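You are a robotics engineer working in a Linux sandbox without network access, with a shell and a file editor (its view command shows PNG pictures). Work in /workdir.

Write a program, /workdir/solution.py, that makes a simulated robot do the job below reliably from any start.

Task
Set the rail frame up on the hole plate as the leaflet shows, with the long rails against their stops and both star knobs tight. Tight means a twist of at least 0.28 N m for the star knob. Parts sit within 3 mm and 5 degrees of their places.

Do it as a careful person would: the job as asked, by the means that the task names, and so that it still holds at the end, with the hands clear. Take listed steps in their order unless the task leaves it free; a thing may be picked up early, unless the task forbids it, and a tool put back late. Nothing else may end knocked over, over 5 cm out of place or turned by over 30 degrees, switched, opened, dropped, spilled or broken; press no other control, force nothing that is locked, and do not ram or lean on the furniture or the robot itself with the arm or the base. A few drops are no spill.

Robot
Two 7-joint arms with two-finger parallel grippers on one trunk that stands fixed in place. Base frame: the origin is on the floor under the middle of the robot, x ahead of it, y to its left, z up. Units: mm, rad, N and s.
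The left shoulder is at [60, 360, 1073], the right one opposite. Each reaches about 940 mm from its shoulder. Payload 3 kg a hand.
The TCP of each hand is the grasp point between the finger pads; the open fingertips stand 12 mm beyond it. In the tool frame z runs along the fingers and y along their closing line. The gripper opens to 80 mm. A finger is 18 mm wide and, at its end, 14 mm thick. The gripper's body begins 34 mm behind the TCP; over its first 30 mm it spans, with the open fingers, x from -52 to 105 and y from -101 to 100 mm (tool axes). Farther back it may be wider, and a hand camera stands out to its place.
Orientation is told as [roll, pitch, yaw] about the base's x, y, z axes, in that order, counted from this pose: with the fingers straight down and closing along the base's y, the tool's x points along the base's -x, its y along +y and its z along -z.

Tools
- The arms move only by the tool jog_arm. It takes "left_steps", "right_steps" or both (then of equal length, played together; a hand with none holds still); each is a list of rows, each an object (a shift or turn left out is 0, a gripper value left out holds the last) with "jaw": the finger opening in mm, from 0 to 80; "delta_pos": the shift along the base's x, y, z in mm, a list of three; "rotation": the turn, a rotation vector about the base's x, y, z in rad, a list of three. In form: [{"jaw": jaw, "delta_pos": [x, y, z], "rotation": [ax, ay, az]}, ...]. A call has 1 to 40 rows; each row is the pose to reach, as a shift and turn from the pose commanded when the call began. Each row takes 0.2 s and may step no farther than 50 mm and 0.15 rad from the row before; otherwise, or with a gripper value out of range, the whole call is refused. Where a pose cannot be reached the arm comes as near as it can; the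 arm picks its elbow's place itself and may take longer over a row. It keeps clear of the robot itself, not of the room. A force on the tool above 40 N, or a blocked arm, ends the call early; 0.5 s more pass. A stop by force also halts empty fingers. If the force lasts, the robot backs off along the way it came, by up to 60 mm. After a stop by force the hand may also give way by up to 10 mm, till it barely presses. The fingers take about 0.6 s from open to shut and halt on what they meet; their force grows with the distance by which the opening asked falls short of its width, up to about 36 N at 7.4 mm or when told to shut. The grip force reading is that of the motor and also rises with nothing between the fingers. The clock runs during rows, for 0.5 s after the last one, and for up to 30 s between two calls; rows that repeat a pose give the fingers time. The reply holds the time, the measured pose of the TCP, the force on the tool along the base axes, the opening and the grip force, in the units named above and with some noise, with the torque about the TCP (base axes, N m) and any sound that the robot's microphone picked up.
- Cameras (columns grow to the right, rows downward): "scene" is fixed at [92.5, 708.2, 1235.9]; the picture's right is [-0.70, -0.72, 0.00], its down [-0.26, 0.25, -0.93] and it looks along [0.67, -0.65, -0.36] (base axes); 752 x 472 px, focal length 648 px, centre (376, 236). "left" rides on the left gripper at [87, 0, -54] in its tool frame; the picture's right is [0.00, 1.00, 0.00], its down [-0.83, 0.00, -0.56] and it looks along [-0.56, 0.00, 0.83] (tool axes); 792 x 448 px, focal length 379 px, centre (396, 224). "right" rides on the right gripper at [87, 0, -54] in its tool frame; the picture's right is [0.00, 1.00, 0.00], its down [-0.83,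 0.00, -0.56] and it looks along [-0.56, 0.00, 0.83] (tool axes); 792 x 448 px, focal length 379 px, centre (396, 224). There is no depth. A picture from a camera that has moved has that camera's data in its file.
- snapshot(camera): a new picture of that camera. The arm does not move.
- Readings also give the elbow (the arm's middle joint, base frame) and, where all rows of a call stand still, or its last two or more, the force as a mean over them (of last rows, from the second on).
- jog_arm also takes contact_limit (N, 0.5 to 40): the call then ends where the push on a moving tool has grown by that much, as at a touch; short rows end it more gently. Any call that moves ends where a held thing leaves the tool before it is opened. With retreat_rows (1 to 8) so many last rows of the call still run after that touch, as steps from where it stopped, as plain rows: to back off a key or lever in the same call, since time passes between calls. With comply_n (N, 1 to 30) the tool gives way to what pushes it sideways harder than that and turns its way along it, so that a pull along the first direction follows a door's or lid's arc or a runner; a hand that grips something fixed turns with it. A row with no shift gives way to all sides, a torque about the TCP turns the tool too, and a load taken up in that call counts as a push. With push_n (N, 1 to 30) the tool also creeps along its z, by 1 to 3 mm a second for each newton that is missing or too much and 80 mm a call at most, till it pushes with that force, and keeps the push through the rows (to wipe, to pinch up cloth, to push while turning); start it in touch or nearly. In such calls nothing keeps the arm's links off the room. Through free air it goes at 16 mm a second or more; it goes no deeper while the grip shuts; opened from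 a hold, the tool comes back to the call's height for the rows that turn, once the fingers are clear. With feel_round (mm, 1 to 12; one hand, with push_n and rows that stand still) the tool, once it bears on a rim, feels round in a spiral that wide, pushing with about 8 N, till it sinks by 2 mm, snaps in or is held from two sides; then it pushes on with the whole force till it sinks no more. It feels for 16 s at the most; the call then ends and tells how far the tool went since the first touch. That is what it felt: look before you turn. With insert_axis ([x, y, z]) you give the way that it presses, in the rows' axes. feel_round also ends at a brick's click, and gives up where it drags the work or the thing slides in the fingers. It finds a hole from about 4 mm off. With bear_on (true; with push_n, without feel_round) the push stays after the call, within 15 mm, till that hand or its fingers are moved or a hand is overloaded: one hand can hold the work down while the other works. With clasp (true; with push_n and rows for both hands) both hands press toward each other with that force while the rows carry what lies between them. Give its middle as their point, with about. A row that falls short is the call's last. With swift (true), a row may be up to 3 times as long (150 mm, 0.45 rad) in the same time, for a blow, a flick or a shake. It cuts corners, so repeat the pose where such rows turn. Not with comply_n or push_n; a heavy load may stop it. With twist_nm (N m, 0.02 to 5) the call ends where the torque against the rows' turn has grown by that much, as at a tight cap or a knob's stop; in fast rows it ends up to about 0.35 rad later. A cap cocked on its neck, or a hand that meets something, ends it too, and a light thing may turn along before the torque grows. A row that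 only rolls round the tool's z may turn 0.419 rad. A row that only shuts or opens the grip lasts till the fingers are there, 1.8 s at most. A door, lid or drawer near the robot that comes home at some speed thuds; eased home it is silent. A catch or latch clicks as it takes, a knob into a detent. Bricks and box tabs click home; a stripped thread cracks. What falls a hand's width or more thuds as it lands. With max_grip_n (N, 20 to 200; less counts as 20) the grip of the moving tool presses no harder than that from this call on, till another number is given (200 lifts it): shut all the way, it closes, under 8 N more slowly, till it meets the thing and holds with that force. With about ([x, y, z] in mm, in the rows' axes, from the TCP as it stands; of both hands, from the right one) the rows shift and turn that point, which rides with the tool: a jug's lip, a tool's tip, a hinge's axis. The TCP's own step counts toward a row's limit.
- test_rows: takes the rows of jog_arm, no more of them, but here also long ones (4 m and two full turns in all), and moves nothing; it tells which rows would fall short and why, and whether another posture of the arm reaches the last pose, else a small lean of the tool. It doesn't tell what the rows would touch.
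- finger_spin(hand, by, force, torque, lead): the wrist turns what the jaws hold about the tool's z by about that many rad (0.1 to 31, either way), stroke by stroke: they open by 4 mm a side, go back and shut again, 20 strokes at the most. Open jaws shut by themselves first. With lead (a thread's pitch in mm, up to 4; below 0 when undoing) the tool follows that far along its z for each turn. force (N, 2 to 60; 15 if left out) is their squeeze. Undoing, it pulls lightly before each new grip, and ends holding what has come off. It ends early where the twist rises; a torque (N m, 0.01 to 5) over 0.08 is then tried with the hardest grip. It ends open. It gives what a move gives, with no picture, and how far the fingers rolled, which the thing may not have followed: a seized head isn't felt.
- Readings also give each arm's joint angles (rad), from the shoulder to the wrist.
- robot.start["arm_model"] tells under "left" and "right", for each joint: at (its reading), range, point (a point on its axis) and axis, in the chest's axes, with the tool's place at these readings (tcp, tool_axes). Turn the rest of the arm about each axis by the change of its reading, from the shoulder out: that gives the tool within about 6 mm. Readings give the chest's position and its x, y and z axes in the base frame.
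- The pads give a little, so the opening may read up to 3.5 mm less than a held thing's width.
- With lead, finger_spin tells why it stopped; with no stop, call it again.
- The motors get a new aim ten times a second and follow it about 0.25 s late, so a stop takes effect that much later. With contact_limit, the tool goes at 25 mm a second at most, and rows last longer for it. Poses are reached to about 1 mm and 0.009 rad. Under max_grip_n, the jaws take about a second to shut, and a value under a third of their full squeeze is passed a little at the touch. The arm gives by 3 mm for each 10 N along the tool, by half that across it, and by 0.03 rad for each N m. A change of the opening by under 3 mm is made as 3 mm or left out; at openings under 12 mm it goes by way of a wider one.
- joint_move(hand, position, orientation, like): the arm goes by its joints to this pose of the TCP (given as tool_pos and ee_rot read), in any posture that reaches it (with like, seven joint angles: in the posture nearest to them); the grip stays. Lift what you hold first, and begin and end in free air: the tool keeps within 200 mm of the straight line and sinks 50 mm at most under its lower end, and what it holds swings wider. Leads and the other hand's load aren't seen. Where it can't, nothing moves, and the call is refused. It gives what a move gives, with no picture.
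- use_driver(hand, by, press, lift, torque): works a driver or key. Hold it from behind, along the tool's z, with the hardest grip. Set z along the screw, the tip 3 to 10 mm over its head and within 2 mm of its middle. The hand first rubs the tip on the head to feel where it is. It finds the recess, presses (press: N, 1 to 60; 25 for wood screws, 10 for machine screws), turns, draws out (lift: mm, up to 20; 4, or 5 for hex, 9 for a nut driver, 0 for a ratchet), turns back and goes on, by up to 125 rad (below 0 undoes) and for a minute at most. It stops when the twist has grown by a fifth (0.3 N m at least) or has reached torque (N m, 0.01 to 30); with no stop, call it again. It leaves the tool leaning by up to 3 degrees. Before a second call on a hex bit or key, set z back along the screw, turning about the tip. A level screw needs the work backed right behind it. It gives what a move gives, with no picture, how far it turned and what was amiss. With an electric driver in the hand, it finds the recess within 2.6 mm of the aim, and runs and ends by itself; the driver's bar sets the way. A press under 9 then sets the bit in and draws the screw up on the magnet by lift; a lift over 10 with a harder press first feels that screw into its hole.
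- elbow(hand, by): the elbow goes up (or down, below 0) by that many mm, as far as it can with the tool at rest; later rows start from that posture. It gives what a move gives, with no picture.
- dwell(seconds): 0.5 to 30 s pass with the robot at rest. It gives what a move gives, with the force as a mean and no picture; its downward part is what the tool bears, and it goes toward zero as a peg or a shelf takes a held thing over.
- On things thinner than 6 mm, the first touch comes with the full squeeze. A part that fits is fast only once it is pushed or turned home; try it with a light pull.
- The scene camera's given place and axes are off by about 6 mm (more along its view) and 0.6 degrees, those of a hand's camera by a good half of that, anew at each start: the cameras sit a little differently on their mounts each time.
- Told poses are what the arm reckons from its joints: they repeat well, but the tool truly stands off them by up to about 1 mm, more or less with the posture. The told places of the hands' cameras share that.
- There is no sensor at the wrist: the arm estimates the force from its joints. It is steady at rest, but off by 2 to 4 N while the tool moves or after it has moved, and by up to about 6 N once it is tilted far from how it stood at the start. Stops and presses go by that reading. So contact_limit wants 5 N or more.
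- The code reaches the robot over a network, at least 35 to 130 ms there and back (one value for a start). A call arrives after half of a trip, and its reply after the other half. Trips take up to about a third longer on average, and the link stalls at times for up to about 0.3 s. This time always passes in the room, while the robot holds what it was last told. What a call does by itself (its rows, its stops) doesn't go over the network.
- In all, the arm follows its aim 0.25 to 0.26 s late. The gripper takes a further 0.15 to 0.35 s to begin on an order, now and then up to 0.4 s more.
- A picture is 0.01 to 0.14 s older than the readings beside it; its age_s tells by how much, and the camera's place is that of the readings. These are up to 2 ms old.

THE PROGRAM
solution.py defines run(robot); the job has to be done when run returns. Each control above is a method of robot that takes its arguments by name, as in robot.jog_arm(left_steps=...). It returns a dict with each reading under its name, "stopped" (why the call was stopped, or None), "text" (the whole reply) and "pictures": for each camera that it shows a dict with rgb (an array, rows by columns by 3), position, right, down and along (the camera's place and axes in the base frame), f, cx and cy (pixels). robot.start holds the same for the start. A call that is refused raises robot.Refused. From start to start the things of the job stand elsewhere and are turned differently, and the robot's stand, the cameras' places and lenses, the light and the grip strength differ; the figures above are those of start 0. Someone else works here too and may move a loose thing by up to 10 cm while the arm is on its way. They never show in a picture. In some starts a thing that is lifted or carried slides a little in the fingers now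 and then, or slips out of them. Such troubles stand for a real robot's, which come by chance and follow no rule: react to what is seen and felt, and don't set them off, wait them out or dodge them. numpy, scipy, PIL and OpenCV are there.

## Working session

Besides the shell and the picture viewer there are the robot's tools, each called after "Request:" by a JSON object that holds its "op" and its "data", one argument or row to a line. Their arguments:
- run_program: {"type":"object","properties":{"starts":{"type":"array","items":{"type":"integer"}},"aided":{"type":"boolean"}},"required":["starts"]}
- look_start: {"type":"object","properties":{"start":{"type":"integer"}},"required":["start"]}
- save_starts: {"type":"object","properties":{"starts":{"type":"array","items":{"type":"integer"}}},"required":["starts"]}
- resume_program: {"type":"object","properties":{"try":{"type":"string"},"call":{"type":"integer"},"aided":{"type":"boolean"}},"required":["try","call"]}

Start 0 reads:
clock: 0.0
left_tool_pos: [546.6, 359.9, 1051.0]
left_ee_rot: [0.0, 0.0, -0.002]
left_wrist_force: [0.0, 0.0, 0.0]
left_moment: [0.0, 0.0, 0.0]
left_opening: 79.9
left_grip_force: 0.1
left_joint angles: [-0.01, -0.159, 0.01, 2.306, 0.002, 0.995, -0.002]
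left_elbow: [91.9, 358.8, 1398.0]
right_tool_pos: [508.2, -151.7, 1020.1]
right_ee_rot: [0.0, 0.0, 0.0]
right_wrist_force: [0.0, 0.0, 0.0]
right_moment: [0.0, 0.0, 0.0]
right_opening: 79.9
right_grip_force: 0.0
right_joint angles: [0.342, -0.098, 0.093, 2.323, 0.01, 0.916, 0.428]
right_elbow: [104.8, -335.9, 1395.1]
chest position: [0.0, -0.0, 1073.0]
chest axes: [[1.0, -0.0004, 0.0], [0.0004, 1.0, 0.0], [0.0, 0.0, 1.0]]
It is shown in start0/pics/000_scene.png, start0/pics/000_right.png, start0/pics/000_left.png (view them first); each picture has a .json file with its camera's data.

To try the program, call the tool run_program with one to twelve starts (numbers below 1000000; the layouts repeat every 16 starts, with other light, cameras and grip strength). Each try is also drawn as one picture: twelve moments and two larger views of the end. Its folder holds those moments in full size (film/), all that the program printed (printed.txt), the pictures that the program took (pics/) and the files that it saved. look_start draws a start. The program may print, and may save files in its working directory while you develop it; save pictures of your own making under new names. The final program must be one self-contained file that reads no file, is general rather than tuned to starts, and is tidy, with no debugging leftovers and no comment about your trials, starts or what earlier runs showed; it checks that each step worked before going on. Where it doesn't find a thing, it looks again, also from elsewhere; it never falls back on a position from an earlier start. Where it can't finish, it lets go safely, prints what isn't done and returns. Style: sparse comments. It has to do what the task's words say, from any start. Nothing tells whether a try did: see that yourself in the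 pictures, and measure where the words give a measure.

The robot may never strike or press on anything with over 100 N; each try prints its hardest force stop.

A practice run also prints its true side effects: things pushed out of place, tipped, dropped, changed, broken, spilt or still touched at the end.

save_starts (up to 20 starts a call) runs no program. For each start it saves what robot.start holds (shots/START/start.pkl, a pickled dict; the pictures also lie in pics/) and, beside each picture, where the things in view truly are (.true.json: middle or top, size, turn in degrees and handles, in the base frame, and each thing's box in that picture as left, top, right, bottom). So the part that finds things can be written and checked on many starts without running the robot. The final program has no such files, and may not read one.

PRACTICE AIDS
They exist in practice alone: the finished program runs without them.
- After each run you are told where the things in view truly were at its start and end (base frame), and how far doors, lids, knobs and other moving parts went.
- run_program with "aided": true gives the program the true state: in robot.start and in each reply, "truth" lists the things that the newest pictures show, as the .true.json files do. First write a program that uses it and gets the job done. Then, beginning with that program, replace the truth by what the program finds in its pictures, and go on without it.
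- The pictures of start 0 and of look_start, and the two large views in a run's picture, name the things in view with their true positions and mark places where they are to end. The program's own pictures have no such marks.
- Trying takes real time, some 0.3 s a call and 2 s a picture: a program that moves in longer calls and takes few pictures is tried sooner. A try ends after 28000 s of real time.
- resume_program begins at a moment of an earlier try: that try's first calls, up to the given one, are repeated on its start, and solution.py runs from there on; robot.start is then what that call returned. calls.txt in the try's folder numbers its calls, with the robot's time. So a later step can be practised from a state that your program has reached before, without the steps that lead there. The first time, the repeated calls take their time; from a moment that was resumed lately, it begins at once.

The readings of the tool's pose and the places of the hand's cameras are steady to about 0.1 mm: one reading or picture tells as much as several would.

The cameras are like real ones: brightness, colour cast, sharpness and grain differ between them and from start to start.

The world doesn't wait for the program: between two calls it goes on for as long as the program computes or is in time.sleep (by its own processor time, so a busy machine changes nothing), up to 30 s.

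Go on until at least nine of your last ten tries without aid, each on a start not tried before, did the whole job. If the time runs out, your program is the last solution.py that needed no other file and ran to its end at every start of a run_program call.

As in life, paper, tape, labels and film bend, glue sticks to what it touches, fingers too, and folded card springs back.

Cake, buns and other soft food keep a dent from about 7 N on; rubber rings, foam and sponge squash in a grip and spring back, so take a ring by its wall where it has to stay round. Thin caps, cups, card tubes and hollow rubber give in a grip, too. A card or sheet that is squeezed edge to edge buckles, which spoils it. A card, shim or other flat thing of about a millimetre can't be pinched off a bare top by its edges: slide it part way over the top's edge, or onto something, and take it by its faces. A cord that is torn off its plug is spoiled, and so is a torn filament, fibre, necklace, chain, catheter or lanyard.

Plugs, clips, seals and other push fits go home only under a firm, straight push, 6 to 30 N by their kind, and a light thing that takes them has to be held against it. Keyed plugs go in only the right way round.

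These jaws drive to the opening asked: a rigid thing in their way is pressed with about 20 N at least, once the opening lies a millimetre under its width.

```bash
cd /workdir; ls -laR . | head -50; for f in start0/pics/*.json; do echo $f; cat $f; echo; done; nproc; python3 -V
```

```text
.:
total 16
drwxr-xr-x  4 agent agent 4096 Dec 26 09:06 .
drwxr-xr-x 22 root  root  4096 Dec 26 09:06 ..
drwxr-xr-x  2 agent agent 4096 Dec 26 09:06 pics
drwxr-xr-x  3 agent agent 4096 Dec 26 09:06 start0

./pics:
total 8
drwxr-xr-x 2 agent agent 4096 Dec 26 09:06 .
drwxr-xr-x 4 agent agent 4096 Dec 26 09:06 ..

./start0:
total 12
drwxr-xr-x 3 agent agent 4096 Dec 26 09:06 .
drwxr-xr-x 4 agent agent 4096 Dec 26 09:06 ..
drwxr-xr-x 2 agent agent 4096 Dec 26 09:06 pics

./start0/pics:
total 1528
drwxr-xr-x 2 agent agent   4096 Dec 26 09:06 .
drwxr-xr-x 3 agent agent   4096 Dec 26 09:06 ..
-rw-r--r-- 1 agent agent    190 Jan  1  1970 000_left.json
-rw-r--r-- 1 agent agent 534815 Jan  1  1970 000_left.png
-rw-r--r-- 1 agent agent    196 Jan  1  1970 000_right.json
-rw-r--r-- 1 agent agent 493210 Jan  1  1970 000_right.png
-rw-r--r-- 1 agent agent    195 Jan  1  1970 000_scene.json
-rw-r--r-- 1 agent agent 511288 Jan  1  1970 000_scene.png
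start0/pics/000_left.json
{"position": [459.7, 360.4, 1103.6], "right": [0.0017, 1.0, 0.0], "down": [0.8275, -0.0014, 0.5615], "along": [0.5615, -0.001, -0.8275], "f": 379.2, "cx": 396.0, "cy": 224.0, "age_s": 0.024}
start0/pics/000_right.json
{"position": [421.9, -151.1, 1073.2], "right": [0.0009, 1.0, -0.0003], "down": [0.8276, -0.0005, 0.5613], "along": [0.5613, -0.0007, -0.8276], "f": 379.2, "cx": 396.0, "cy": 224.0, "age_s": 0.025}
start0/pics/000_scene.json
{"position": [92.5, 708.2, 1235.9], "right": [-0.6956, -0.7184, 0.0], "down": [-0.259, 0.2508, -0.9327], "along": [0.6701, -0.6488, -0.3606], "f": 648.4, "cx": 376.0, "cy": 236.0, "age_s": 0.113}
2
Python 3.13.15
```

View /workdir/start0/pics/000_scene.png

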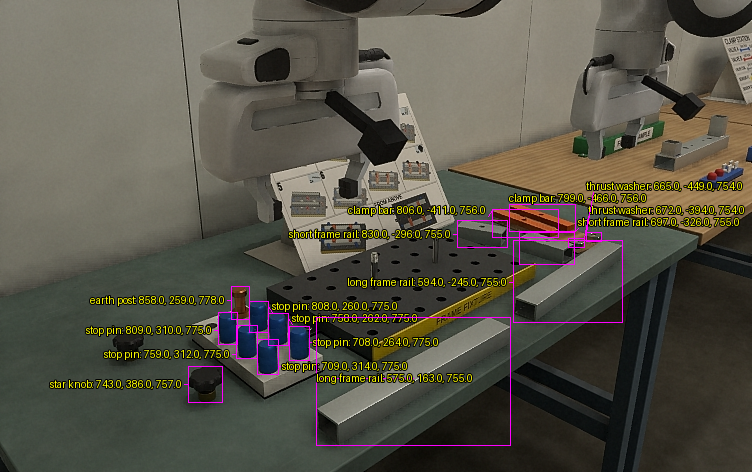

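View /workdir/start0/pics/000_right.png

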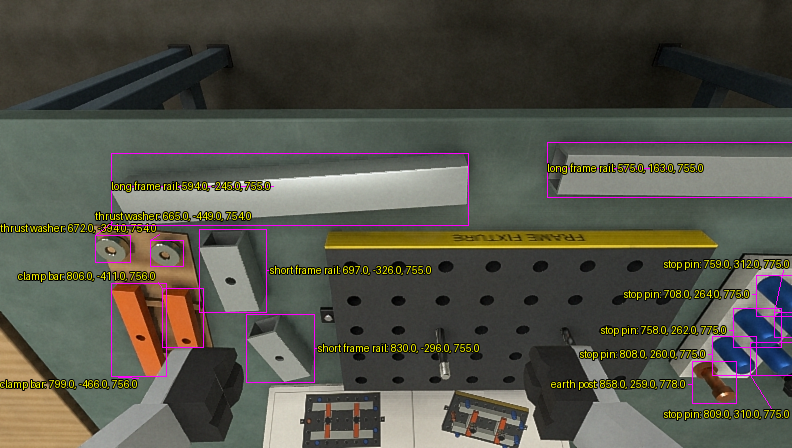

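View /workdir/start0/pics/000_left.png

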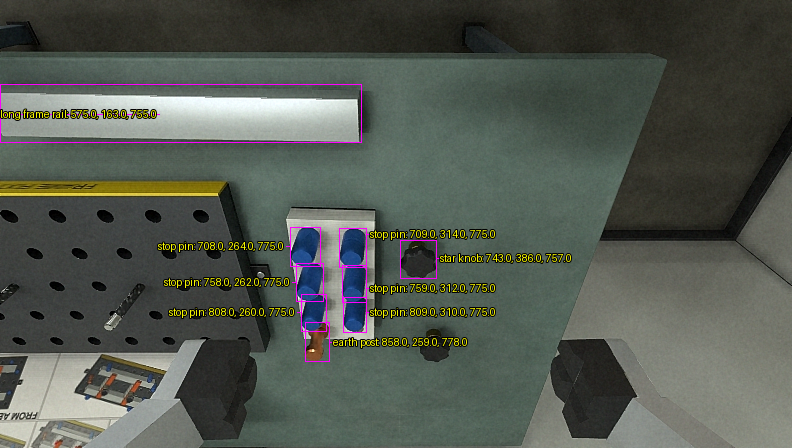

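Request:
{"op": "save_starts", "data": {
  "starts": [0,1,2,3,4,5,6,7,8,9,10,11,12,13,14,15]
}}

```text
shots/0: start.pkl, pics/000_scene.true.json, pics/000_right.true.json, pics/000_left.true.json
shots/1: start.pkl, pics/000_scene.true.json, pics/000_right.true.json, pics/000_left.true.json
shots/2: start.pkl, pics/000_scene.true.json, pics/000_right.true.json, pics/000_left.true.json
shots/3: start.pkl, pics/000_scene.true.json, pics/000_right.true.json, pics/000_left.true.json
shots/4: start.pkl, pics/000_scene.true.json, pics/000_right.true.json, pics/000_left.true.json
shots/5: start.pkl, pics/000_scene.true.json, pics/000_right.true.json, pics/000_left.true.json
shots/6: start.pkl, pics/000_scene.true.json, pics/000_right.true.json, pics/000_left.true.json
shots/7: start.pkl, pics/000_scene.true.json, pics/000_right.true.json, pics/000_left.true.json
shots/8: start.pkl, pics/000_scene.true.json, pics/000_right.true.json, pics/000_left.true.json
shots/9: start.pkl, pics/000_scene.true.json, pics/000_right.true.json, pics/000_left.true.json
shots/10: start.pkl, pics/000_scene.true.json, pics/000_right.true.json, pics/000_left.true.json
shots/11: start.pkl, pics/000_scene.true.json, pics/000_right.true.json, pics/000_left.true.json
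shots/12: start.pkl, pics/000_scene.true.json, pics/000_right.true.json, pics/000_left.true.json
shots/13: start.pkl, pics/000_scene.true.json, pics/000_right.true.json, pics/000_left.true.json
shots/14: start.pkl, pics/000_scene.true.json, pics/000_right.true.json, pics/000_left.true.json
shots/15: start.pkl, pics/000_scene.true.json, pics/000_right.true.json, pics/000_left.true.json
```

Request:
{"op": "look_start", "data": {
  "start": 1
}}

```text
clock: 0.0
left_tool_pos: [584.0, 372.6, 1024.0]
left_ee_rot: [-0.002, 0.0, 0.0]
left_wrist_force: [0.0, 0.0, 0.0]
left_moment: [0.0, 0.0, 0.0]
left_opening: 80.1
left_grip_force: 0.0
left_joint angles: [-0.024, -0.016, 0.0, 2.217, 0.002, 0.942, -0.026]
left_elbow: [137.0, 361.9, 1390.0]
right_tool_pos: [516.4, -172.2, 1097.1]
right_ee_rot: [0.0, 0.0, 0.0]
right_wrist_force: [0.0, 0.0, 0.0]
right_moment: [0.0, 0.0, 0.0]
right_opening: 80.1
right_grip_force: 0.0
right_joint angles: [0.293, -0.182, 0.093, 2.206, 0.019, 1.115, 0.375]
right_elbow: [79.9, -346.0, 1399.1]
chest position: [0.0, -0.2, 1073.0]
chest axes: [[1.0, 0.0, 0.0], [0.0, 1.0, 0.0], [0.0, 0.0, 1.0]]
pictures: runs/002_start1/pics/000_scene.png, runs/002_start1/pics/000_right.png, runs/002_start1/pics/000_left.png
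```

```bash
cd /workdir; ls -R shots/0; for c in scene right left; do echo == $c; cat shots/0/pics/000_$c.true.json; echo; done; python3 -c "
import pickle
d=pickle.load(open('shots/0/start.pkl','rb'))
for k,v in d.items():
    if k!='pictures': print(k,':',v)
print({k:{kk:(vv if kk!='rgb' else vv.shape) for kk,vv in v.items()} for k,v in d['pictures'].items()})
"
```

```text
shots/0:
pics
start.pkl

shots/0/pics:
000_left.json
000_left.png
000_left.true.json
000_right.json
000_right.png
000_right.true.json
000_scene.json
000_scene.png
000_scene.true.json
== scene
{"time_s": 0.0, "things": [{"name": "stop pin", "centre": [709.0, 314.0, 775.0], "size": [25.0, 25.0, 58.0], "yaw": -92.0, "tilt": 0, "foot_top_z": [746.0, 804.0], "box": [257, 339, 278, 374]}, {"name": "stop pin", "centre": [708.0, 264.0, 775.0], "size": [25.0, 25.0, 58.0], "yaw": -92.0, "tilt": 0, "foot_top_z": [746.0, 804.0], "box": [289, 326, 309, 360]}, {"name": "stop pin", "centre": [759.0, 312.0, 775.0], "size": [25.0, 25.0, 58.0], "yaw": -92.0, "tilt": 0, "foot_top_z": [746.0, 804.0], "box": [236, 325, 257, 358]}, {"name": "stop pin", "centre": [758.0, 262.0, 775.0], "size": [25.0, 25.0, 58.0], "yaw": -92.0, "tilt": 0, "foot_top_z": [746.0, 804.0], "box": [268, 313, 288, 345]}, {"name": "stop pin", "centre": [809.0, 310.0, 775.0], "size": [25.0, 25.0, 58.0], "yaw": -92.0, "tilt": 0, "foot_top_z": [746.0, 804.0], "box": [218, 312, 237, 344]}, {"name": "stop pin", "centre": [808.0, 260.0, 775.0], "size": [25.0, 25.0, 58.0], "yaw": -92.0, "tilt": 0, "foot_top_z": [746.0, 804.0], "box": [249, 301, 268, 332]}, {"name": "earth post", "centre": [858.0, 259.0, 778.0], "size": [26.0, 26.0, 64.0], "yaw": -92.0, "tilt": 0, "foot_top_z": [746.0, 810.0], "box": [231, 286, 249, 319]}, {"name": "long frame rail", "centre":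 [575.0, 163.0, 755.0], "size": [324.0, 40.0, 30.0], "yaw": -91.0, "tilt": 0, "foot_top_z": [740.0, 770.0], "box": [316, 317, 510, 445]}, {"name": "short frame rail", "centre": [697.0, -326.0, 755.0], "size": [93.0, 40.0, 30.0], "yaw": 2.0, "tilt": 0, "foot_top_z": [740.0, 770.0], "box": [519, 232, 574, 264]}, {"name": "clamp bar", "centre": [806.0, -411.0, 756.0], "size": [160.0, 25.0, 12.0], "yaw": -7.0, "tilt": 0, "foot_top_z": [750.0, 762.0], "box": [492, 209, 558, 237]}, {"name": "thrust washer", "centre": [672.0, -394.0, 754.0], "size": [30.0, 30.0, 8.0], "yaw": -97.0, "tilt": 0, "foot_top_z": [750.0, 758.0], "box": [568, 238, 584, 247]}, {"name": "long frame rail", "centre": [594.0, -245.0, 755.0], "size": [324.0, 40.0, 30.0], "yaw": -86.0, "tilt": 0, "foot_top_z": [740.0, 770.0], "box": [513, 240, 622, 322]}, {"name": "short frame rail", "centre": [830.0, -296.0, 755.0], "size": [93.0, 40.0, 30.0], "yaw": 20.0, "tilt": 0, "foot_top_z": [740.0, 770.0], "box": [457, 220, 507, 247]}, {"name": "clamp bar", "centre": [799.0, -466.0, 756.0], "size": [160.0, 25.0, 12.0], "yaw": -7.0, "tilt": 0, "foot_top_z": [750.0, 762.0], "box": [509, 204, 575, 231]}, {"name": "thrust washer", "centre": [665.0, -449.0, 754.0], "size": [30.0, 30.0, 8.0], "yaw": -97.0, "tilt": 0, "foot_top_z": [750.0, 758.0], "box": [586, 232, 601, 241]}, {"name": "star knob", "centre": [743.0, 386.0, 757.0], "size": [42.0, 41.0, 35.0], "yaw": -96.0, "tilt": 0, "foot_top_z": [740.0, 775.0], "box": [188, 366, 222, 402]}]}
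== right
{"time_s": 0.0, "things": [{"name": "stop pin", "centre": [709.0, 314.0, 775.0], "size": [25.0, 25.0, 58.0], "yaw": -92.0, "tilt": 0, "foot_top_z": [746.0, 804.0]}, {"name": "stop pin", "centre": [708.0, 264.0, 775.0], "size": [25.0, 25.0, 58.0], "yaw": -92.0, "tilt": 0, "foot_top_z": [746.0, 804.0], "box": [756, 275, 792, 316]}, {"name": "stop pin", "centre": [759.0, 312.0, 775.0], "size": [25.0, 25.0, 58.0], "yaw": -92.0, "tilt": 0, "foot_top_z": [746.0, 804.0], "box": [774, 312, 792, 337]}, {"name": "stop pin", "centre": [758.0, 262.0, 775.0], "size": [25.0, 25.0, 58.0], "yaw": -92.0, "tilt": 0, "foot_top_z": [746.0, 804.0], "box": [733, 308, 781, 347]}, {"name": "stop pin", "centre": [809.0, 310.0, 775.0], "size": [25.0, 25.0, 58.0], "yaw": -92.0, "tilt": 0, "foot_top_z": [746.0, 804.0], "box": [750, 342, 792, 375]}, {"name": "stop pin", "centre": [808.0, 260.0, 775.0], "size": [25.0, 25.0, 58.0], "yaw": -92.0, "tilt": 0, "foot_top_z": [746.0, 804.0], "box": [712, 336, 756, 375]}, {"name": "earth post", "centre": [858.0, 259.0, 778.0], "size": [26.0, 26.0, 64.0], "yaw": -92.0, "tilt": 0, "foot_top_z": [746.0, 810.0], "box": [692, 361, 736, 403]}, {"name": "long frame rail", "centre": [575.0, 163.0, 755.0], "size": [324.0, 40.0, 30.0], "yaw": -91.0, "tilt": 0, "foot_top_z": [740.0, 770.0], "box": [547, 142, 792, 197]}, {"name": "short frame rail", "centre": [697.0, -326.0, 755.0], "size": [93.0, 40.0, 30.0], "yaw": 2.0, "tilt": 0, "foot_top_z": [740.0, 770.0], "box": [199, 229, 266, 312]}, {"name": "clamp bar", "centre": [806.0, -411.0, 756.0], "size": [160.0, 25.0, 12.0], "yaw": -7.0, "tilt": 0, "foot_top_z": [750.0, 762.0], "box": [162, 288, 203, 347]}, {"name": "thrust washer", "centre": [672.0, -394.0, 754.0], "size": [30.0, 30.0, 8.0], "yaw": -97.0, "tilt":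 0, "foot_top_z": [750.0, 758.0], "box": [150, 240, 183, 266]}, {"name": "long frame rail", "centre": [594.0, -245.0, 755.0], "size": [324.0, 40.0, 30.0], "yaw": -86.0, "tilt": 0, "foot_top_z": [740.0, 770.0], "box": [111, 153, 468, 225]}, {"name": "short frame rail", "centre": [830.0, -296.0, 755.0], "size": [93.0, 40.0, 30.0], "yaw": 20.0, "tilt": 0, "foot_top_z": [740.0, 770.0], "box": [246, 314, 314, 382]}, {"name": "clamp bar", "centre": [799.0, -466.0, 756.0], "size": [160.0, 25.0, 12.0], "yaw": -7.0, "tilt": 0, "foot_top_z": [750.0, 762.0], "box": [111, 283, 166, 376]}, {"name": "thrust washer", "centre": [665.0, -449.0, 754.0], "size": [30.0, 30.0, 8.0], "yaw": -97.0, "tilt": 0, "foot_top_z": [750.0, 758.0], "box": [95, 235, 130, 262]}, {"name": "star knob", "centre": [743.0, 386.0, 757.0], "size": [42.0, 41.0, 35.0], "yaw": -96.0, "tilt": 0, "foot_top_z": [740.0, 775.0]}]}
== left
{"time_s": 0.0, "things": [{"name": "stop pin", "centre": [709.0, 314.0, 775.0], "size": [25.0, 25.0, 58.0], "yaw": -92.0, "tilt": 0, "foot_top_z": [746.0, 804.0], "box": [339, 228, 366, 267]}, {"name": "stop pin", "centre": [708.0, 264.0, 775.0], "size": [25.0, 25.0, 58.0], "yaw": -92.0, "tilt": 0, "foot_top_z": [746.0, 804.0], "box": [290, 227, 320, 266]}, {"name": "stop pin", "centre": [759.0, 312.0, 775.0], "size": [25.0, 25.0, 58.0], "yaw": -92.0, "tilt": 0, "foot_top_z": [746.0, 804.0], "box": [342, 265, 366, 302]}, {"name": "stop pin", "centre": [758.0, 262.0, 775.0], "size": [25.0, 25.0, 58.0], "yaw": -92.0, "tilt": 0, "foot_top_z": [746.0, 804.0], "box": [296, 263, 323, 301]}, {"name": "stop pin", "centre": [809.0, 310.0, 775.0], "size": [25.0, 25.0, 58.0], "yaw": -92.0, "tilt": 0, "foot_top_z": [746.0, 804.0], "box": [343, 297, 366, 332]}, {"name": "stop pin", "centre": [808.0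, 260.0, 775.0], "size": [25.0, 25.0, 58.0], "yaw": -92.0, "tilt": 0, "foot_top_z": [746.0, 804.0], "box": [301, 294, 326, 331]}, {"name": "earth post", "centre": [858.0, 259.0, 778.0], "size": [26.0, 26.0, 64.0], "yaw": -92.0, "tilt": 0, "foot_top_z": [746.0, 810.0], "box": [305, 322, 329, 361]}, {"name": "long frame rail", "centre": [575.0, 163.0, 755.0], "size": [324.0, 40.0, 30.0], "yaw": -91.0, "tilt": 0, "foot_top_z": [740.0, 770.0], "box": [0, 84, 361, 142]}, {"name": "short frame rail", "centre": [697.0, -326.0, 755.0], "size": [93.0, 40.0, 30.0], "yaw": 2.0, "tilt": 0, "foot_top_z": [740.0, 770.0]}, {"name": "clamp bar", "centre": [806.0, -411.0, 756.0], "size": [160.0, 25.0, 12.0], "yaw": -7.0, "tilt": 0, "foot_top_z": [750.0, 762.0]}, {"name": "thrust washer", "centre": [672.0, -394.0, 754.0], "size": [30.0, 30.0, 8.0], "yaw": -97.0, "tilt": 0, "foot_top_z": [750.0, 758.0]}, {"name": "long frame rail", "centre": [594.0, -245.0, 755.0], "size": [324.0, 40.0, 30.0], "yaw": -86.0, "tilt": 0, "foot_top_z": [740.0, 770.0]}, {"name": "short frame rail", "centre": [830.0, -296.0, 755.0], "size": [93.0, 40.0, 30.0], "yaw": 20.0, "tilt": 0, "foot_top_z": [740.0, 770.0]}, {"name": "clamp bar", "centre": [799.0, -466.0, 756.0], "size": [160.0, 25.0, 12.0], "yaw": -7.0, "tilt": 0, "foot_top_z": [750.0, 762.0]}, {"name": "thrust washer", "centre": [665.0, -449.0, 754.0], "size": [30.0, 30.0, 8.0], "yaw": -97.0, "tilt": 0, "foot_top_z": [750.0, 758.0]}, {"name": "star knob", "centre": [743.0, 386.0, 757.0], "size": [42.0, 41.0, 35.0], "yaw": -96.0, "tilt": 0, "foot_top_z": [740.0, 775.0], "box": [400, 240, 436, 278]}]}
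stopped : None
text : clock: 0.0
left_tool_pos: [546.6, 359.9, 1051.0]
left_ee_rot: [0.0, 0.0, -0.002]
left_wrist_force: [0.0, 0.0, 0.0]
left_moment: [0.0, 0.0, 0.0]
left_opening: 79.9
left_grip_force: 0.1
left_joint angles: [-0.01, -0.159, 0.01, 2.306, 0.002, 0.995, -0.002]
left_elbow: [91.9, 358.8, 1398.0]
right_tool_pos: [508.2, -151.7, 1020.1]
right_ee_rot: [0.0, 0.0, 0.0]
right_wrist_force: [0.0, 0.0, 0.0]
right_moment: [0.0, 0.0, 0.0]
right_opening: 79.9
right_grip_force: 0.0
right_joint angles: [0.342, -0.098, 0.093, 2.323, 0.01, 0.916, 0.428]
right_elbow: [104.8, -335.9, 1395.1]
chest position: [0.0, -0.0, 1073.0]
chest axes: [[1.0, -0.0004, 0.0], [0.0004, 1.0, 0.0], [0.0, 0.0, 1.0]]
clock : 0.0
left_tool_pos : [546.6, 359.9, 1051.0]
left_ee_rot : [0.0, 0.0, -0.002]
left_wrist_force : [0.0, 0.0, 0.0]
left_moment : [0.0, 0.0, 0.0]
left_opening : 79.9
left_grip_force : 0.1
left_joint angles : [-0.01, -0.159, 0.01, 2.306, 0.002, 0.995, -0.002]
left_elbow : [91.9, 358.8, 1398.0]
right_tool_pos : [508.2, -151.7, 1020.1]
right_ee_rot : [0.0, 0.0, 0.0]
right_wrist_force : [0.0, 0.0, 0.0]
right_moment : [0.0, 0.0, 0.0]
right_opening : 79.9
right_grip_force : 0.0
right_joint angles : [0.342, -0.098, 0.093, 2.323, 0.01, 0.916, 0.428]
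right_elbow : [104.8, -335.9, 1395.1]
chest position : [0.0, -0.0, 1073.0]
chest axes : [[1.0, -0.0004, 0.0], [0.0004, 1.0, 0.0], [0.0, 0.0, 1.0]]
arm_model : {'left': {'at': [-0.011, -0.15882, 0.01047, 2.30523, 0.00192, 0.99536, -0.00262], 'range': [[-2.86234, 2.86234], [-1.72788, 1.72788], [-2.86234, 2.86234], [0.10472, 3.03687], [-2.86234, 2.86234], [-0.57596, 3.12414], [-3.64774, 2.07694]], 'point': [[60.0, 360.0, 0.0], [60.0, 360.0, 0.0], [10.0, 359.5, 312.0], [91.5, 359.5, 325.1], [458.5, 359.9, 185.2], [458.5, 359.9, 185.2], [546.5, 360.1, 78.2]], 'axis': [[0.0, 0.0, -1.0], [-0.0109, 0.9999, 0.0], [0.1582, 0.0017, -0.9874], [-0.0006, 1.0, 0.0017], [-0.8388, -0.0014, 0.5444], [-0.0017, 1.0, 0.0], [0.0003, 0.0, 1.0]], 'slides': [False, False, False, False, False, False, False], 'tcp': [546.5, 360.1, -21.8], 'tool_axes': [[-1.0, 0.0008, 0.0003], [0.0008, 1.0, 0.0], [-0.0003, 0.0, -1.0]]}, 'right': {'at': [0.34243, -0.09739, 0.09198, 2.32286, 0.01134, 0.9163, 0.42691], 'range': [[-2.86234, 2.86234], [-1.72788, 1.72788], [-2.86234, 2.86234], [0.10472, 3.03687], [-2.86234, 2.86234], [-0.57596, 3.12414], [-3.64774, 2.07694]], 'point': [[60.0, -360.0, 0.0], [60.0, -360.0, 0.0], [31.0, -370.3, 314.5], [105.5, -335.7, 322.5], [428.0, -187.9, 154.0], [428.0, -187.9, 154.0], [508.1, -151.5, 47.0]], 'axis': [[0.0, 0.0, 1.0], [-0.3357, 0.942, 0.0], [-0.0917, -0.0327, 0.9953], [-0.4205, 0.9073, -0.0089], [0.7218, 0.3285, -0.6091], [-0.4142, 0.9102, 0.0], [-0.0004, -0.0002, -1.0]], 'slides': [False, False, False, False, False, False, False], 'tcp': [508.0, -151.5, -53.0], 'tool_axes': [[-1.0, -0.0002, 0.0004], [-0.0002, 1.0, -0.0002], [-0.0004, -0.0002, -1.0]]}}
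{'scene': {'position': array([  92.5,  708.2, 1235.9]), 'right': array([-0.6956, -0.7184,  0.    ]), 'down': array([-0.259 ,  0.2508, -0.9327]), 'along': array([ 0.6701, -0.6488, -0.3606]), 'f': 648.4, 'cx': 376.0, 'cy': 236.0, 'age_s': 0.113, 'rgb': (472, 752, 3)}, 'right': {'position': array([ 421.9, -151.1, 1073.2]), 'right': array([ 9.e-04,  1.e+00, -3.e-04]), 'down': array([ 8.276e-01, -5.000e-04,  5.613e-01]), 'along': array([ 5.613e-01, -7.000e-04, -8.276e-01]), 'f': 379.2, 'cx': 396.0, 'cy': 224.0, 'age_s': 0.025, 'rgb': (448, 792, 3)}, 'left': {'position': array([ 459.7,  360.4, 1103.6]), 'right': array([0.0017, 1.    , 0.    ]), 'down': array([ 0.8275, -0.0014,  0.5615]), 'along': array([ 0.5615, -0.001 , -0.8275]), 'f': 379.2, 'cx': 396.0, 'cy': 224.0, 'age_s': 0.024, 'rgb': (448, 792, 3)}}
```

View /workdir/runs/002_start1/pics/000_scene.png

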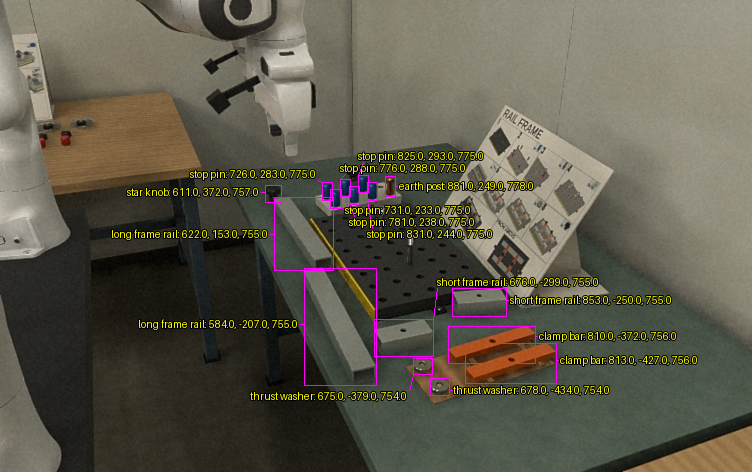

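View /workdir/runs/002_start1/pics/000_right.png

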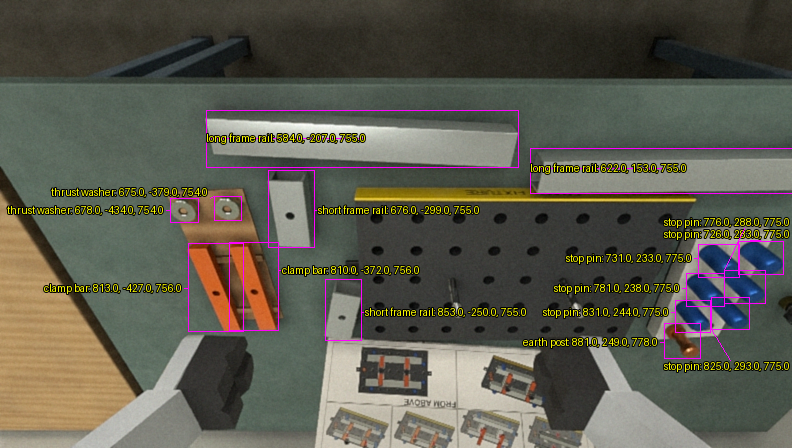

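```bash
cd /workdir; mkdir -p tmp; cat > montage.py <<'E'
import sys,pickle,numpy as np
from PIL import Image
for cam in ['scene','right','left']:
  for g in range(2):
    ims=[Image.fromarray(pickle.load(open(f'shots/{s}/start.pkl','rb'))['pictures'][cam]['rgb']) for s in range(8*g,8*g+8)]
    w,h=792,472
    M=Image.new('RGB',(w*2,h*4))
    for i,im in enumerate(ims): M.paste(im,((i%2)*w,(i//2)*h))
    M.save(f'tmp/m_{cam}_{g}.png')
E
python3 montage.py
python3 - <<'E'
import json,pickle
for s in range(16):
    th={}
    for c in ['scene','right','left']:
        for t in json.load(open(f'/workdir/shots/{s}/pics/000_{c}.true.json'))['things']:
            th[(t['name'],tuple(t['centre']))]=t
    d=pickle.load(open(f'/workdir/shots/{s}/start.pkl','rb'))
    print('START',s,d['left_tool_pos'],d['right_tool_pos'],d['chest position'],[ (k,v['f'],v['rgb'].shape) for k,v in d['pictures'].items()], d['pictures']['scene']['position'])
    for k in sorted(th):
        t=th[k]
        if t['name']=='stop pin' and s>1: continue
        print('   ',t['name'],t['centre'],t['size'],t['yaw'])
E
```

```text
START 0 [546.6, 359.9, 1051.0] [508.2, -151.7, 1020.1] [0.0, -0.0, 1073.0] [('scene', 648.4, (472, 752, 3)), ('right', 379.2, (448, 792, 3)), ('left', 379.2, (448, 792, 3))] [  92.5  708.2 1235.9]
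    clamp bar [799.0, -466.0, 756.0] [160.0, 25.0, 12.0] -7.0
    clamp bar [806.0, -411.0, 756.0] [160.0, 25.0, 12.0] -7.0
    earth post [858.0, 259.0, 778.0] [26.0, 26.0, 64.0] -92.0
    long frame rail [575.0, 163.0, 755.0] [324.0, 40.0, 30.0] -91.0
    long frame rail [594.0, -245.0, 755.0] [324.0, 40.0, 30.0] -86.0
    short frame rail [697.0, -326.0, 755.0] [93.0, 40.0, 30.0] 2.0
    short frame rail [830.0, -296.0, 755.0] [93.0, 40.0, 30.0] 20.0
    star knob [743.0, 386.0, 757.0] [42.0, 41.0, 35.0] -96.0
    stop pin [708.0, 264.0, 775.0] [25.0, 25.0, 58.0] -92.0
    stop pin [709.0, 314.0, 775.0] [25.0, 25.0, 58.0] -92.0
    stop pin [758.0, 262.0, 775.0] [25.0, 25.0, 58.0] -92.0
    stop pin [759.0, 312.0, 775.0] [25.0, 25.0, 58.0] -92.0
    stop pin [808.0, 260.0, 775.0] [25.0, 25.0, 58.0] -92.0
    stop pin [809.0, 310.0, 775.0] [25.0, 25.0, 58.0] -92.0
    thrust washer [665.0, -449.0, 754.0] [30.0, 30.0, 8.0] -97.0
    thrust washer [672.0, -394.0, 754.0] [30.0, 30.0, 8.0] -97.0
START 1 [584.0, 372.6, 1024.0] [516.4, -172.2, 1097.1] [0.0, -0.2, 1073.0] [('scene', 648.4, (472, 752, 3)), ('right', 379.2, (448, 792, 3)), ('left', 379.2, (448, 792, 3))] [  289.6 -1124.9  1433.6]
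    clamp bar [810.0, -372.0, 756.0] [160.0, 25.0, 12.0] 3.0
    clamp bar [813.0, -427.0, 756.0] [160.0, 25.0, 12.0] 3.0
    earth post [881.0, 249.0, 778.0] [26.0, 26.0, 64.0] -84.0
    long frame rail [584.0, -207.0, 755.0] [324.0, 40.0, 30.0] -93.0
    long frame rail [622.0, 153.0, 755.0] [324.0, 40.0, 30.0] -89.0
    short frame rail [676.0, -299.0, 755.0] [93.0, 40.0, 30.0] -2.0
    short frame rail [853.0, -250.0, 755.0] [93.0, 40.0, 30.0] -13.0
    star knob [611.0, 372.0, 757.0] [42.0, 41.0, 35.0] -54.0
    stop pin [726.0, 283.0, 775.0] [25.0, 25.0, 58.0] -84.0
    stop pin [731.0, 233.0, 775.0] [25.0, 25.0, 58.0] -84.0
    stop pin [776.0, 288.0, 775.0] [25.0, 25.0, 58.0] -84.0
    stop pin [781.0, 238.0, 775.0] [25.0, 25.0, 58.0] -84.0
    stop pin [825.0, 293.0, 775.0] [25.0, 25.0, 58.0] -84.0
    stop pin [831.0, 244.0, 775.0] [25.0, 25.0, 58.0] -84.0
    thrust washer [675.0, -379.0, 754.0] [30.0, 30.0, 8.0] -87.0
    thrust washer [678.0, -434.0, 754.0] [30.0, 30.0, 8.0] -87.0
START 2 [485.0, 262.6, 1058.7] [601.1, -264.6, 1109.4] [0.0, -0.1, 1073.1] [('scene', 648.4, (472, 752, 3)), ('right', 379.2, (448, 792, 3)), ('left', 379.2, (448, 792, 3))] [  121.3 -1076.3  1415.5]
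    clamp bar [863.0, -393.0, 756.0] [160.0, 25.0, 12.0] 2.0
    clamp bar [865.0, -448.0, 756.0] [160.0, 25.0, 12.0] 2.0
    earth post [866.0, 274.0, 778.0] [26.0, 26.0, 64.0] -80.0
    long frame rail [592.0, 179.0, 755.0] [324.0, 40.0, 30.0] -94.0
    long frame rail [610.0, -197.0, 755.0] [324.0, 40.0, 30.0] -89.0
    short frame rail [700.0, -264.0, 755.0] [93.0, 40.0, 30.0] 8.0
    short frame rail [820.0, -331.0, 755.0] [93.0, 40.0, 30.0] 1.0
    star knob [743.0, 390.0, 757.0] [42.0, 41.0, 35.0] -88.0
    thrust washer [728.0, -398.0, 754.0] [30.0, 30.0, 8.0] -88.0
    thrust washer [730.0, -453.0, 754.0] [30.0, 30.0, 8.0] -88.0
START 3 [557.5, 348.0, 1036.8] [584.5, -231.6, 1044.5] [0.2, -0.0, 1073.2] [('scene', 648.4, (472, 752, 3)), ('right', 379.2, (448, 792, 3)), ('left', 379.2, (448, 792, 3))] [ 354.  1247.6 1165.3]
    clamp bar [846.0, -402.0, 756.0] [160.0, 25.0, 12.0] 4.0
    clamp bar [850.0, -457.0, 756.0] [160.0, 25.0, 12.0] 4.0
    earth post [875.0, 263.0, 778.0] [26.0, 26.0, 64.0] -74.0
    long frame rail [586.0, 195.0, 755.0] [324.0, 40.0, 30.0] -93.0
    long frame rail [592.0, -220.0, 755.0] [324.0, 40.0, 30.0] -91.0
    short frame rail [686.0, -298.0, 755.0] [93.0, 40.0, 30.0] -19.0
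    short frame rail [827.0, -315.0, 755.0] [93.0, 40.0, 30.0] -9.0
    star knob [705.0, 394.0, 757.0] [42.0, 41.0, 35.0] -100.0
    thrust washer [712.0, -411.0, 754.0] [30.0, 30.0, 8.0] -86.0
    thrust washer [715.0, -466.0, 754.0] [30.0, 30.0, 8.0] -86.0
START 4 [574.2, 240.0, 1099.8] [544.9, -126.8, 1025.4] [0.0, -0.0, 1072.9] [('scene', 646.4, (472, 752, 3)), ('right', 379.2, (448, 792, 3)), ('left', 379.2, (448, 792, 3))] [ 172.2 -785.7 1086.7]
    clamp bar [810.0, -470.0, 756.0] [160.0, 25.0, 12.0] -26.0
    clamp bar [834.0, -421.0, 756.0] [160.0, 25.0, 12.0] -26.0
    earth post [900.0, 210.0, 778.0] [26.0, 26.0, 64.0] -112.0
    long frame rail [591.0, 196.0, 755.0] [324.0, 40.0, 30.0] -83.0
    long frame rail [611.0, -183.0, 755.0] [324.0, 40.0, 30.0] -90.0
    short frame rail [700.0, -248.0, 755.0] [93.0, 40.0, 30.0] 0.0
    short frame rail [843.0, -259.0, 755.0] [93.0, 40.0, 30.0] 23.0
    star knob [681.0, 343.0, 757.0] [42.0, 41.0, 35.0] -112.0
    thrust washer [689.0, -410.0, 754.0] [30.0, 30.0, 8.0] -116.0
    thrust washer [713.0, -361.0, 754.0] [30.0, 30.0, 8.0] -116.0
START 5 [564.7, 327.1, 1121.1] [541.6, -206.0, 1111.4] [-0.0, 0.1, 1073.1] [('scene', 569.6, (472, 752, 3)), ('right', 379.2, (448, 792, 3)), ('left', 379.2, (448, 792, 3))] [ 142.4 -682.4 1332.8]
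    clamp bar [786.0, -457.0, 756.0] [160.0, 25.0, 12.0] -13.0
    clamp bar [799.0, -404.0, 756.0] [160.0, 25.0, 12.0] -13.0
    earth post [880.0, 277.0, 778.0] [26.0, 26.0, 64.0] -76.0
    long frame rail [584.0, -139.0, 755.0] [324.0, 40.0, 30.0] -85.0
    long frame rail [633.0, 203.0, 755.0] [324.0, 40.0, 30.0] -95.0
    short frame rail [688.0, -263.0, 755.0] [93.0, 40.0, 30.0] 9.0
    short frame rail [838.0, -302.0, 755.0] [93.0, 40.0, 30.0] -2.0
    star knob [678.0, 412.0, 757.0] [42.0, 41.0, 35.0] -123.0
    thrust washer [655.0, -426.0, 754.0] [30.0, 30.0, 8.0] -103.0
    thrust washer [668.0, -373.0, 754.0] [30.0, 30.0, 8.0] -103.0
START 6 [620.7, 322.9, 1120.1] [613.3, -159.9, 1034.1] [-0.2, 0.1, 1073.0] [('scene', 581.1, (472, 752, 3)), ('right', 379.2, (448, 792, 3)), ('left', 379.2, (448, 792, 3))] [ 518.3  825.8 1247.5]
    clamp bar [811.0, -477.0, 756.0] [160.0, 25.0, 12.0] -23.0
    clamp bar [832.0, -427.0, 756.0] [160.0, 25.0, 12.0] -23.0
    earth post [866.0, 210.0, 778.0] [26.0, 26.0, 64.0] -106.0
    long frame rail [577.0, -215.0, 755.0] [324.0, 40.0, 30.0] -92.0
    long frame rail [604.0, 155.0, 755.0] [324.0, 40.0, 30.0] -88.0
    short frame rail [681.0, -282.0, 755.0] [93.0, 40.0, 30.0] 23.0
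    short frame rail [843.0, -297.0, 755.0] [93.0, 40.0, 30.0] 3.0
    star knob [611.0, 375.0, 757.0] [42.0, 41.0, 35.0] -110.0
    thrust washer [686.0, -424.0, 754.0] [30.0, 30.0, 8.0] -113.0
    thrust washer [708.0, -373.0, 754.0] [30.0, 30.0, 8.0] -113.0
START 7 [614.2, 305.5, 1074.6] [547.7, -159.1, 1081.5] [0.1, 0.0, 1072.8] [('scene', 646.6, (472, 752, 3)), ('right', 379.2, (448, 792, 3)), ('left', 379.2, (448, 792, 3))] [  84.8  659.7 1298. ]
    clamp bar [874.0, -425.0, 756.0] [160.0, 25.0, 12.0] -4.0
    clamp bar [878.0, -371.0, 756.0] [160.0, 25.0, 12.0] -4.0
    earth post [829.0, 270.0, 778.0] [26.0, 26.0, 64.0] -77.0
    long frame rail [579.0, -175.0, 755.0] [324.0, 40.0, 30.0] -91.0
    long frame rail [584.0, 215.0, 755.0] [324.0, 40.0, 30.0] -92.0
    short frame rail [717.0, -285.0, 755.0] [93.0, 40.0, 30.0] -6.0
    short frame rail [836.0, -267.0, 755.0] [93.0, 40.0, 30.0] 25.0
    star knob [704.0, 403.0, 757.0] [42.0, 41.0, 35.0] -92.0
    thrust washer [740.0, -416.0, 754.0] [30.0, 30.0, 8.0] -94.0
    thrust washer [744.0, -361.0, 754.0] [30.0, 30.0, 8.0] -94.0
START 8 [491.6, 213.2, 1055.4] [590.3, -218.4, 1104.2] [0.0, 0.1, 1073.0] [('scene', 648.4, (472, 752, 3)), ('right', 379.2, (448, 792, 3)), ('left', 379.2, (448, 792, 3))] [  248.9 -1206.2  1309.7]
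    clamp bar [878.0, -386.0, 756.0] [160.0, 25.0, 12.0] 24.0
    clamp bar [900.0, -436.0, 756.0] [160.0, 25.0, 12.0] 24.0
    earth post [809.0, 258.0, 778.0] [26.0, 26.0, 64.0] -90.0
    long frame rail [583.0, -200.0, 755.0] [324.0, 40.0, 30.0] -92.0
    long frame rail [584.0, 198.0, 755.0] [324.0, 40.0, 30.0] -93.0
    short frame rail [698.0, -276.0, 755.0] [93.0, 40.0, 30.0] 3.0
    short frame rail [839.0, -292.0, 755.0] [93.0, 40.0, 30.0] -11.0
    star knob [706.0, 394.0, 757.0] [42.0, 41.0, 35.0] -115.0
    thrust washer [755.0, -440.0, 754.0] [30.0, 30.0, 8.0] -66.0
    thrust washer [777.0, -490.0, 754.0] [30.0, 30.0, 8.0] -66.0
START 9 [617.3, 258.3, 1121.7] [579.3, -136.6, 1120.8] [-0.0, -0.1, 1073.0] [('scene', 562.2, (472, 752, 3)), ('right', 379.2, (448, 792, 3)), ('left', 379.2, (448, 792, 3))] [ 275.9 -811.5 1303.5]
    clamp bar [846.0, -400.0, 756.0] [160.0, 25.0, 12.0] 4.0
    clamp bar [851.0, -455.0, 756.0] [160.0, 25.0, 12.0] 4.0
    earth post [811.0, 228.0, 778.0] [26.0, 26.0, 64.0] -86.0
    long frame rail [580.0, 167.0, 755.0] [324.0, 40.0, 30.0] -95.0
    long frame rail [594.0, -186.0, 755.0] [324.0, 40.0, 30.0] -83.0
    short frame rail [722.0, -289.0, 755.0] [93.0, 40.0, 30.0] 0.0
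    short frame rail [855.0, -276.0, 755.0] [93.0, 40.0, 30.0] -20.0
    star knob [708.0, 406.0, 757.0] [42.0, 41.0, 35.0] -114.0
    thrust washer [712.0, -411.0, 754.0] [30.0, 30.0, 8.0] -86.0
    thrust washer [716.0, -465.0, 754.0] [30.0, 30.0, 8.0] -86.0
START 10 [564.9, 338.4, 1028.4] [638.8, -165.9, 1103.8] [-0.0, -0.1, 1072.8] [('scene', 624.0, (472, 752, 3)), ('right', 379.2, (448, 792, 3)), ('left', 379.2, (448, 792, 3))] [  54.2 -625.8 1138.1]
    clamp bar [811.0, -448.0, 756.0] [160.0, 25.0, 12.0] -11.0
    clamp bar [822.0, -394.0, 756.0] [160.0, 25.0, 12.0] -11.0
    earth post [863.0, 220.0, 778.0] [26.0, 26.0, 64.0] -109.0
    long frame rail [577.0, 203.0, 755.0] [324.0, 40.0, 30.0] -89.0
    long frame rail [594.0, -209.0, 755.0] [324.0, 40.0, 30.0] -96.0
    short frame rail [700.0, -276.0, 755.0] [93.0, 40.0, 30.0] -6.0
    short frame rail [821.0, -278.0, 755.0] [93.0, 40.0, 30.0] 5.0
    star knob [729.0, 436.0, 757.0] [42.0, 41.0, 35.0] -60.0
    thrust washer [679.0, -422.0, 754.0] [30.0, 30.0, 8.0] -101.0
    thrust washer [689.0, -368.0, 754.0] [30.0, 30.0, 8.0] -101.0
START 11 [510.1, 254.7, 1028.7] [559.9, -172.3, 1033.0] [-0.0, 0.1, 1073.0] [('scene', 563.1, (472, 752, 3)), ('right', 379.2, (448, 792, 3)), ('left', 379.2, (448, 792, 3))] [ 454.   878.1 1158. ]
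    clamp bar [837.0, -466.0, 756.0] [160.0, 25.0, 12.0] -10.0
    clamp bar [847.0, -412.0, 756.0] [160.0, 25.0, 12.0] -10.0
    earth post [844.0, 239.0, 778.0] [26.0, 26.0, 64.0] -97.0
    long frame rail [592.0, -192.0, 755.0] [324.0, 40.0, 30.0] -82.0
    long frame rail [604.0, 229.0, 755.0] [324.0, 40.0, 30.0] -86.0
    short frame rail [706.0, -289.0, 755.0] [93.0, 40.0, 30.0] 3.0
    short frame rail [906.0, -267.0, 755.0] [93.0, 40.0, 30.0] 4.0
    star knob [702.0, 424.0, 757.0] [42.0, 41.0, 35.0] -80.0
    thrust washer [704.0, -442.0, 754.0] [30.0, 30.0, 8.0] -100.0
    thrust washer [714.0, -388.0, 754.0] [30.0, 30.0, 8.0] -100.0
START 12 [551.7, 355.7, 1085.3] [603.5, -223.2, 1119.5] [0.1, 0.1, 1072.9] [('scene', 647.0, (472, 752, 3)), ('right', 379.2, (448, 792, 3)), ('left', 379.2, (448, 792, 3))] [  58.6  608.8 1215.6]
    clamp bar [812.0, -392.0, 756.0] [160.0, 25.0, 12.0] 1.0
    clamp bar [813.0, -447.0, 756.0] [160.0, 25.0, 12.0] 1.0
    earth post [851.0, 270.0, 778.0] [26.0, 26.0, 64.0] -77.0
    long frame rail [577.0, -198.0, 755.0] [324.0, 40.0, 30.0] -91.0
    long frame rail [627.0, 182.0, 755.0] [324.0, 40.0, 30.0] -88.0
    short frame rail [675.0, -283.0, 755.0] [93.0, 40.0, 30.0] -5.0
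    short frame rail [792.0, -275.0, 755.0] [93.0, 40.0, 30.0] 16.0
    star knob [687.0, 394.0, 757.0] [42.0, 41.0, 35.0] -76.0
    thrust washer [677.0, -393.0, 754.0] [30.0, 30.0, 8.0] -89.0
    thrust washer [678.0, -448.0, 754.0] [30.0, 30.0, 8.0] -89.0
START 13 [611.3, 321.7, 1101.2] [622.7, -252.0, 1055.2] [0.1, 0.0, 1073.0] [('scene', 570.6, (472, 752, 3)), ('right', 379.2, (448, 792, 3)), ('left', 379.2, (448, 792, 3))] [ 145.5  692.5 1199.7]
    clamp bar [812.0, -475.0, 756.0] [160.0, 25.0, 12.0] -26.0
    clamp bar [836.0, -425.0, 756.0] [160.0, 25.0, 12.0] -26.0
    earth post [838.0, 248.0, 778.0] [26.0, 26.0, 64.0] -89.0
    long frame rail [595.0, 167.0, 755.0] [324.0, 40.0, 30.0] -85.0
    long frame rail [599.0, -202.0, 755.0] [324.0, 40.0, 30.0] -91.0
    short frame rail [701.0, -263.0, 755.0] [93.0, 40.0, 30.0] -3.0
    short frame rail [850.0, -282.0, 755.0] [93.0, 40.0, 30.0] 15.0
    star knob [647.0, 423.0, 757.0] [42.0, 41.0, 35.0] -72.0
    thrust washer [690.0, -416.0, 754.0] [30.0, 30.0, 8.0] -116.0
    thrust washer [714.0, -366.0, 754.0] [30.0, 30.0, 8.0] -116.0
START 14 [557.9, 259.5, 1041.6] [610.4, -127.9, 1047.3] [-0.2, -0.1, 1072.9] [('scene', 648.4, (472, 752, 3)), ('right', 379.2, (448, 792, 3)), ('left', 379.2, (448, 792, 3))] [ 125.6  702.7 1094.4]
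    clamp bar [826.0, -457.0, 756.0] [160.0, 25.0, 12.0] -19.0
    clamp bar [843.0, -404.0, 756.0] [160.0, 25.0, 12.0] -19.0
    earth post [842.0, 274.0, 778.0] [26.0, 26.0, 64.0] -85.0
    long frame rail [582.0, 190.0, 755.0] [324.0, 40.0, 30.0] -86.0
    long frame rail [591.0, -242.0, 755.0] [324.0, 40.0, 30.0] -97.0
    short frame rail [696.0, -296.0, 755.0] [93.0, 40.0, 30.0] 1.0
    short frame rail [860.0, -262.0, 755.0] [93.0, 40.0, 30.0] -26.0
    star knob [707.0, 430.0, 757.0] [42.0, 41.0, 35.0] -97.0
    thrust washer [698.0, -413.0, 754.0] [30.0, 30.0, 8.0] -109.0
    thrust washer [715.0, -361.0, 754.0] [30.0, 30.0, 8.0] -109.0
START 15 [627.2, 298.2, 1091.7] [596.1, -232.2, 1065.6] [0.0, 0.1, 1073.1] [('scene', 542.1, (472, 752, 3)), ('right', 379.2, (448, 792, 3)), ('left', 379.2, (448, 792, 3))] [ 405.5 -909.1 1268.3]
    clamp bar [834.0, -393.0, 756.0] [160.0, 25.0, 12.0] 20.0
    clamp bar [853.0, -445.0, 756.0] [160.0, 25.0, 12.0] 20.0
    earth post [879.0, 236.0, 778.0] [26.0, 26.0, 64.0] -104.0
    long frame rail [571.0, 136.0, 755.0] [324.0, 40.0, 30.0] -91.0
    long frame rail [596.0, -217.0, 755.0] [324.0, 40.0, 30.0] -83.0
    short frame rail [707.0, -288.0, 755.0] [93.0, 40.0, 30.0] 6.0
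    short frame rail [828.0, -285.0, 755.0] [93.0, 40.0, 30.0] 20.0
    star knob [744.0, 421.0, 757.0] [42.0, 41.0, 35.0] -102.0
    thrust washer [707.0, -439.0, 754.0] [30.0, 30.0, 8.0] -70.0
    thrust washer [726.0, -491.0, 754.0] [30.0, 30.0, 8.0] -70.0
```

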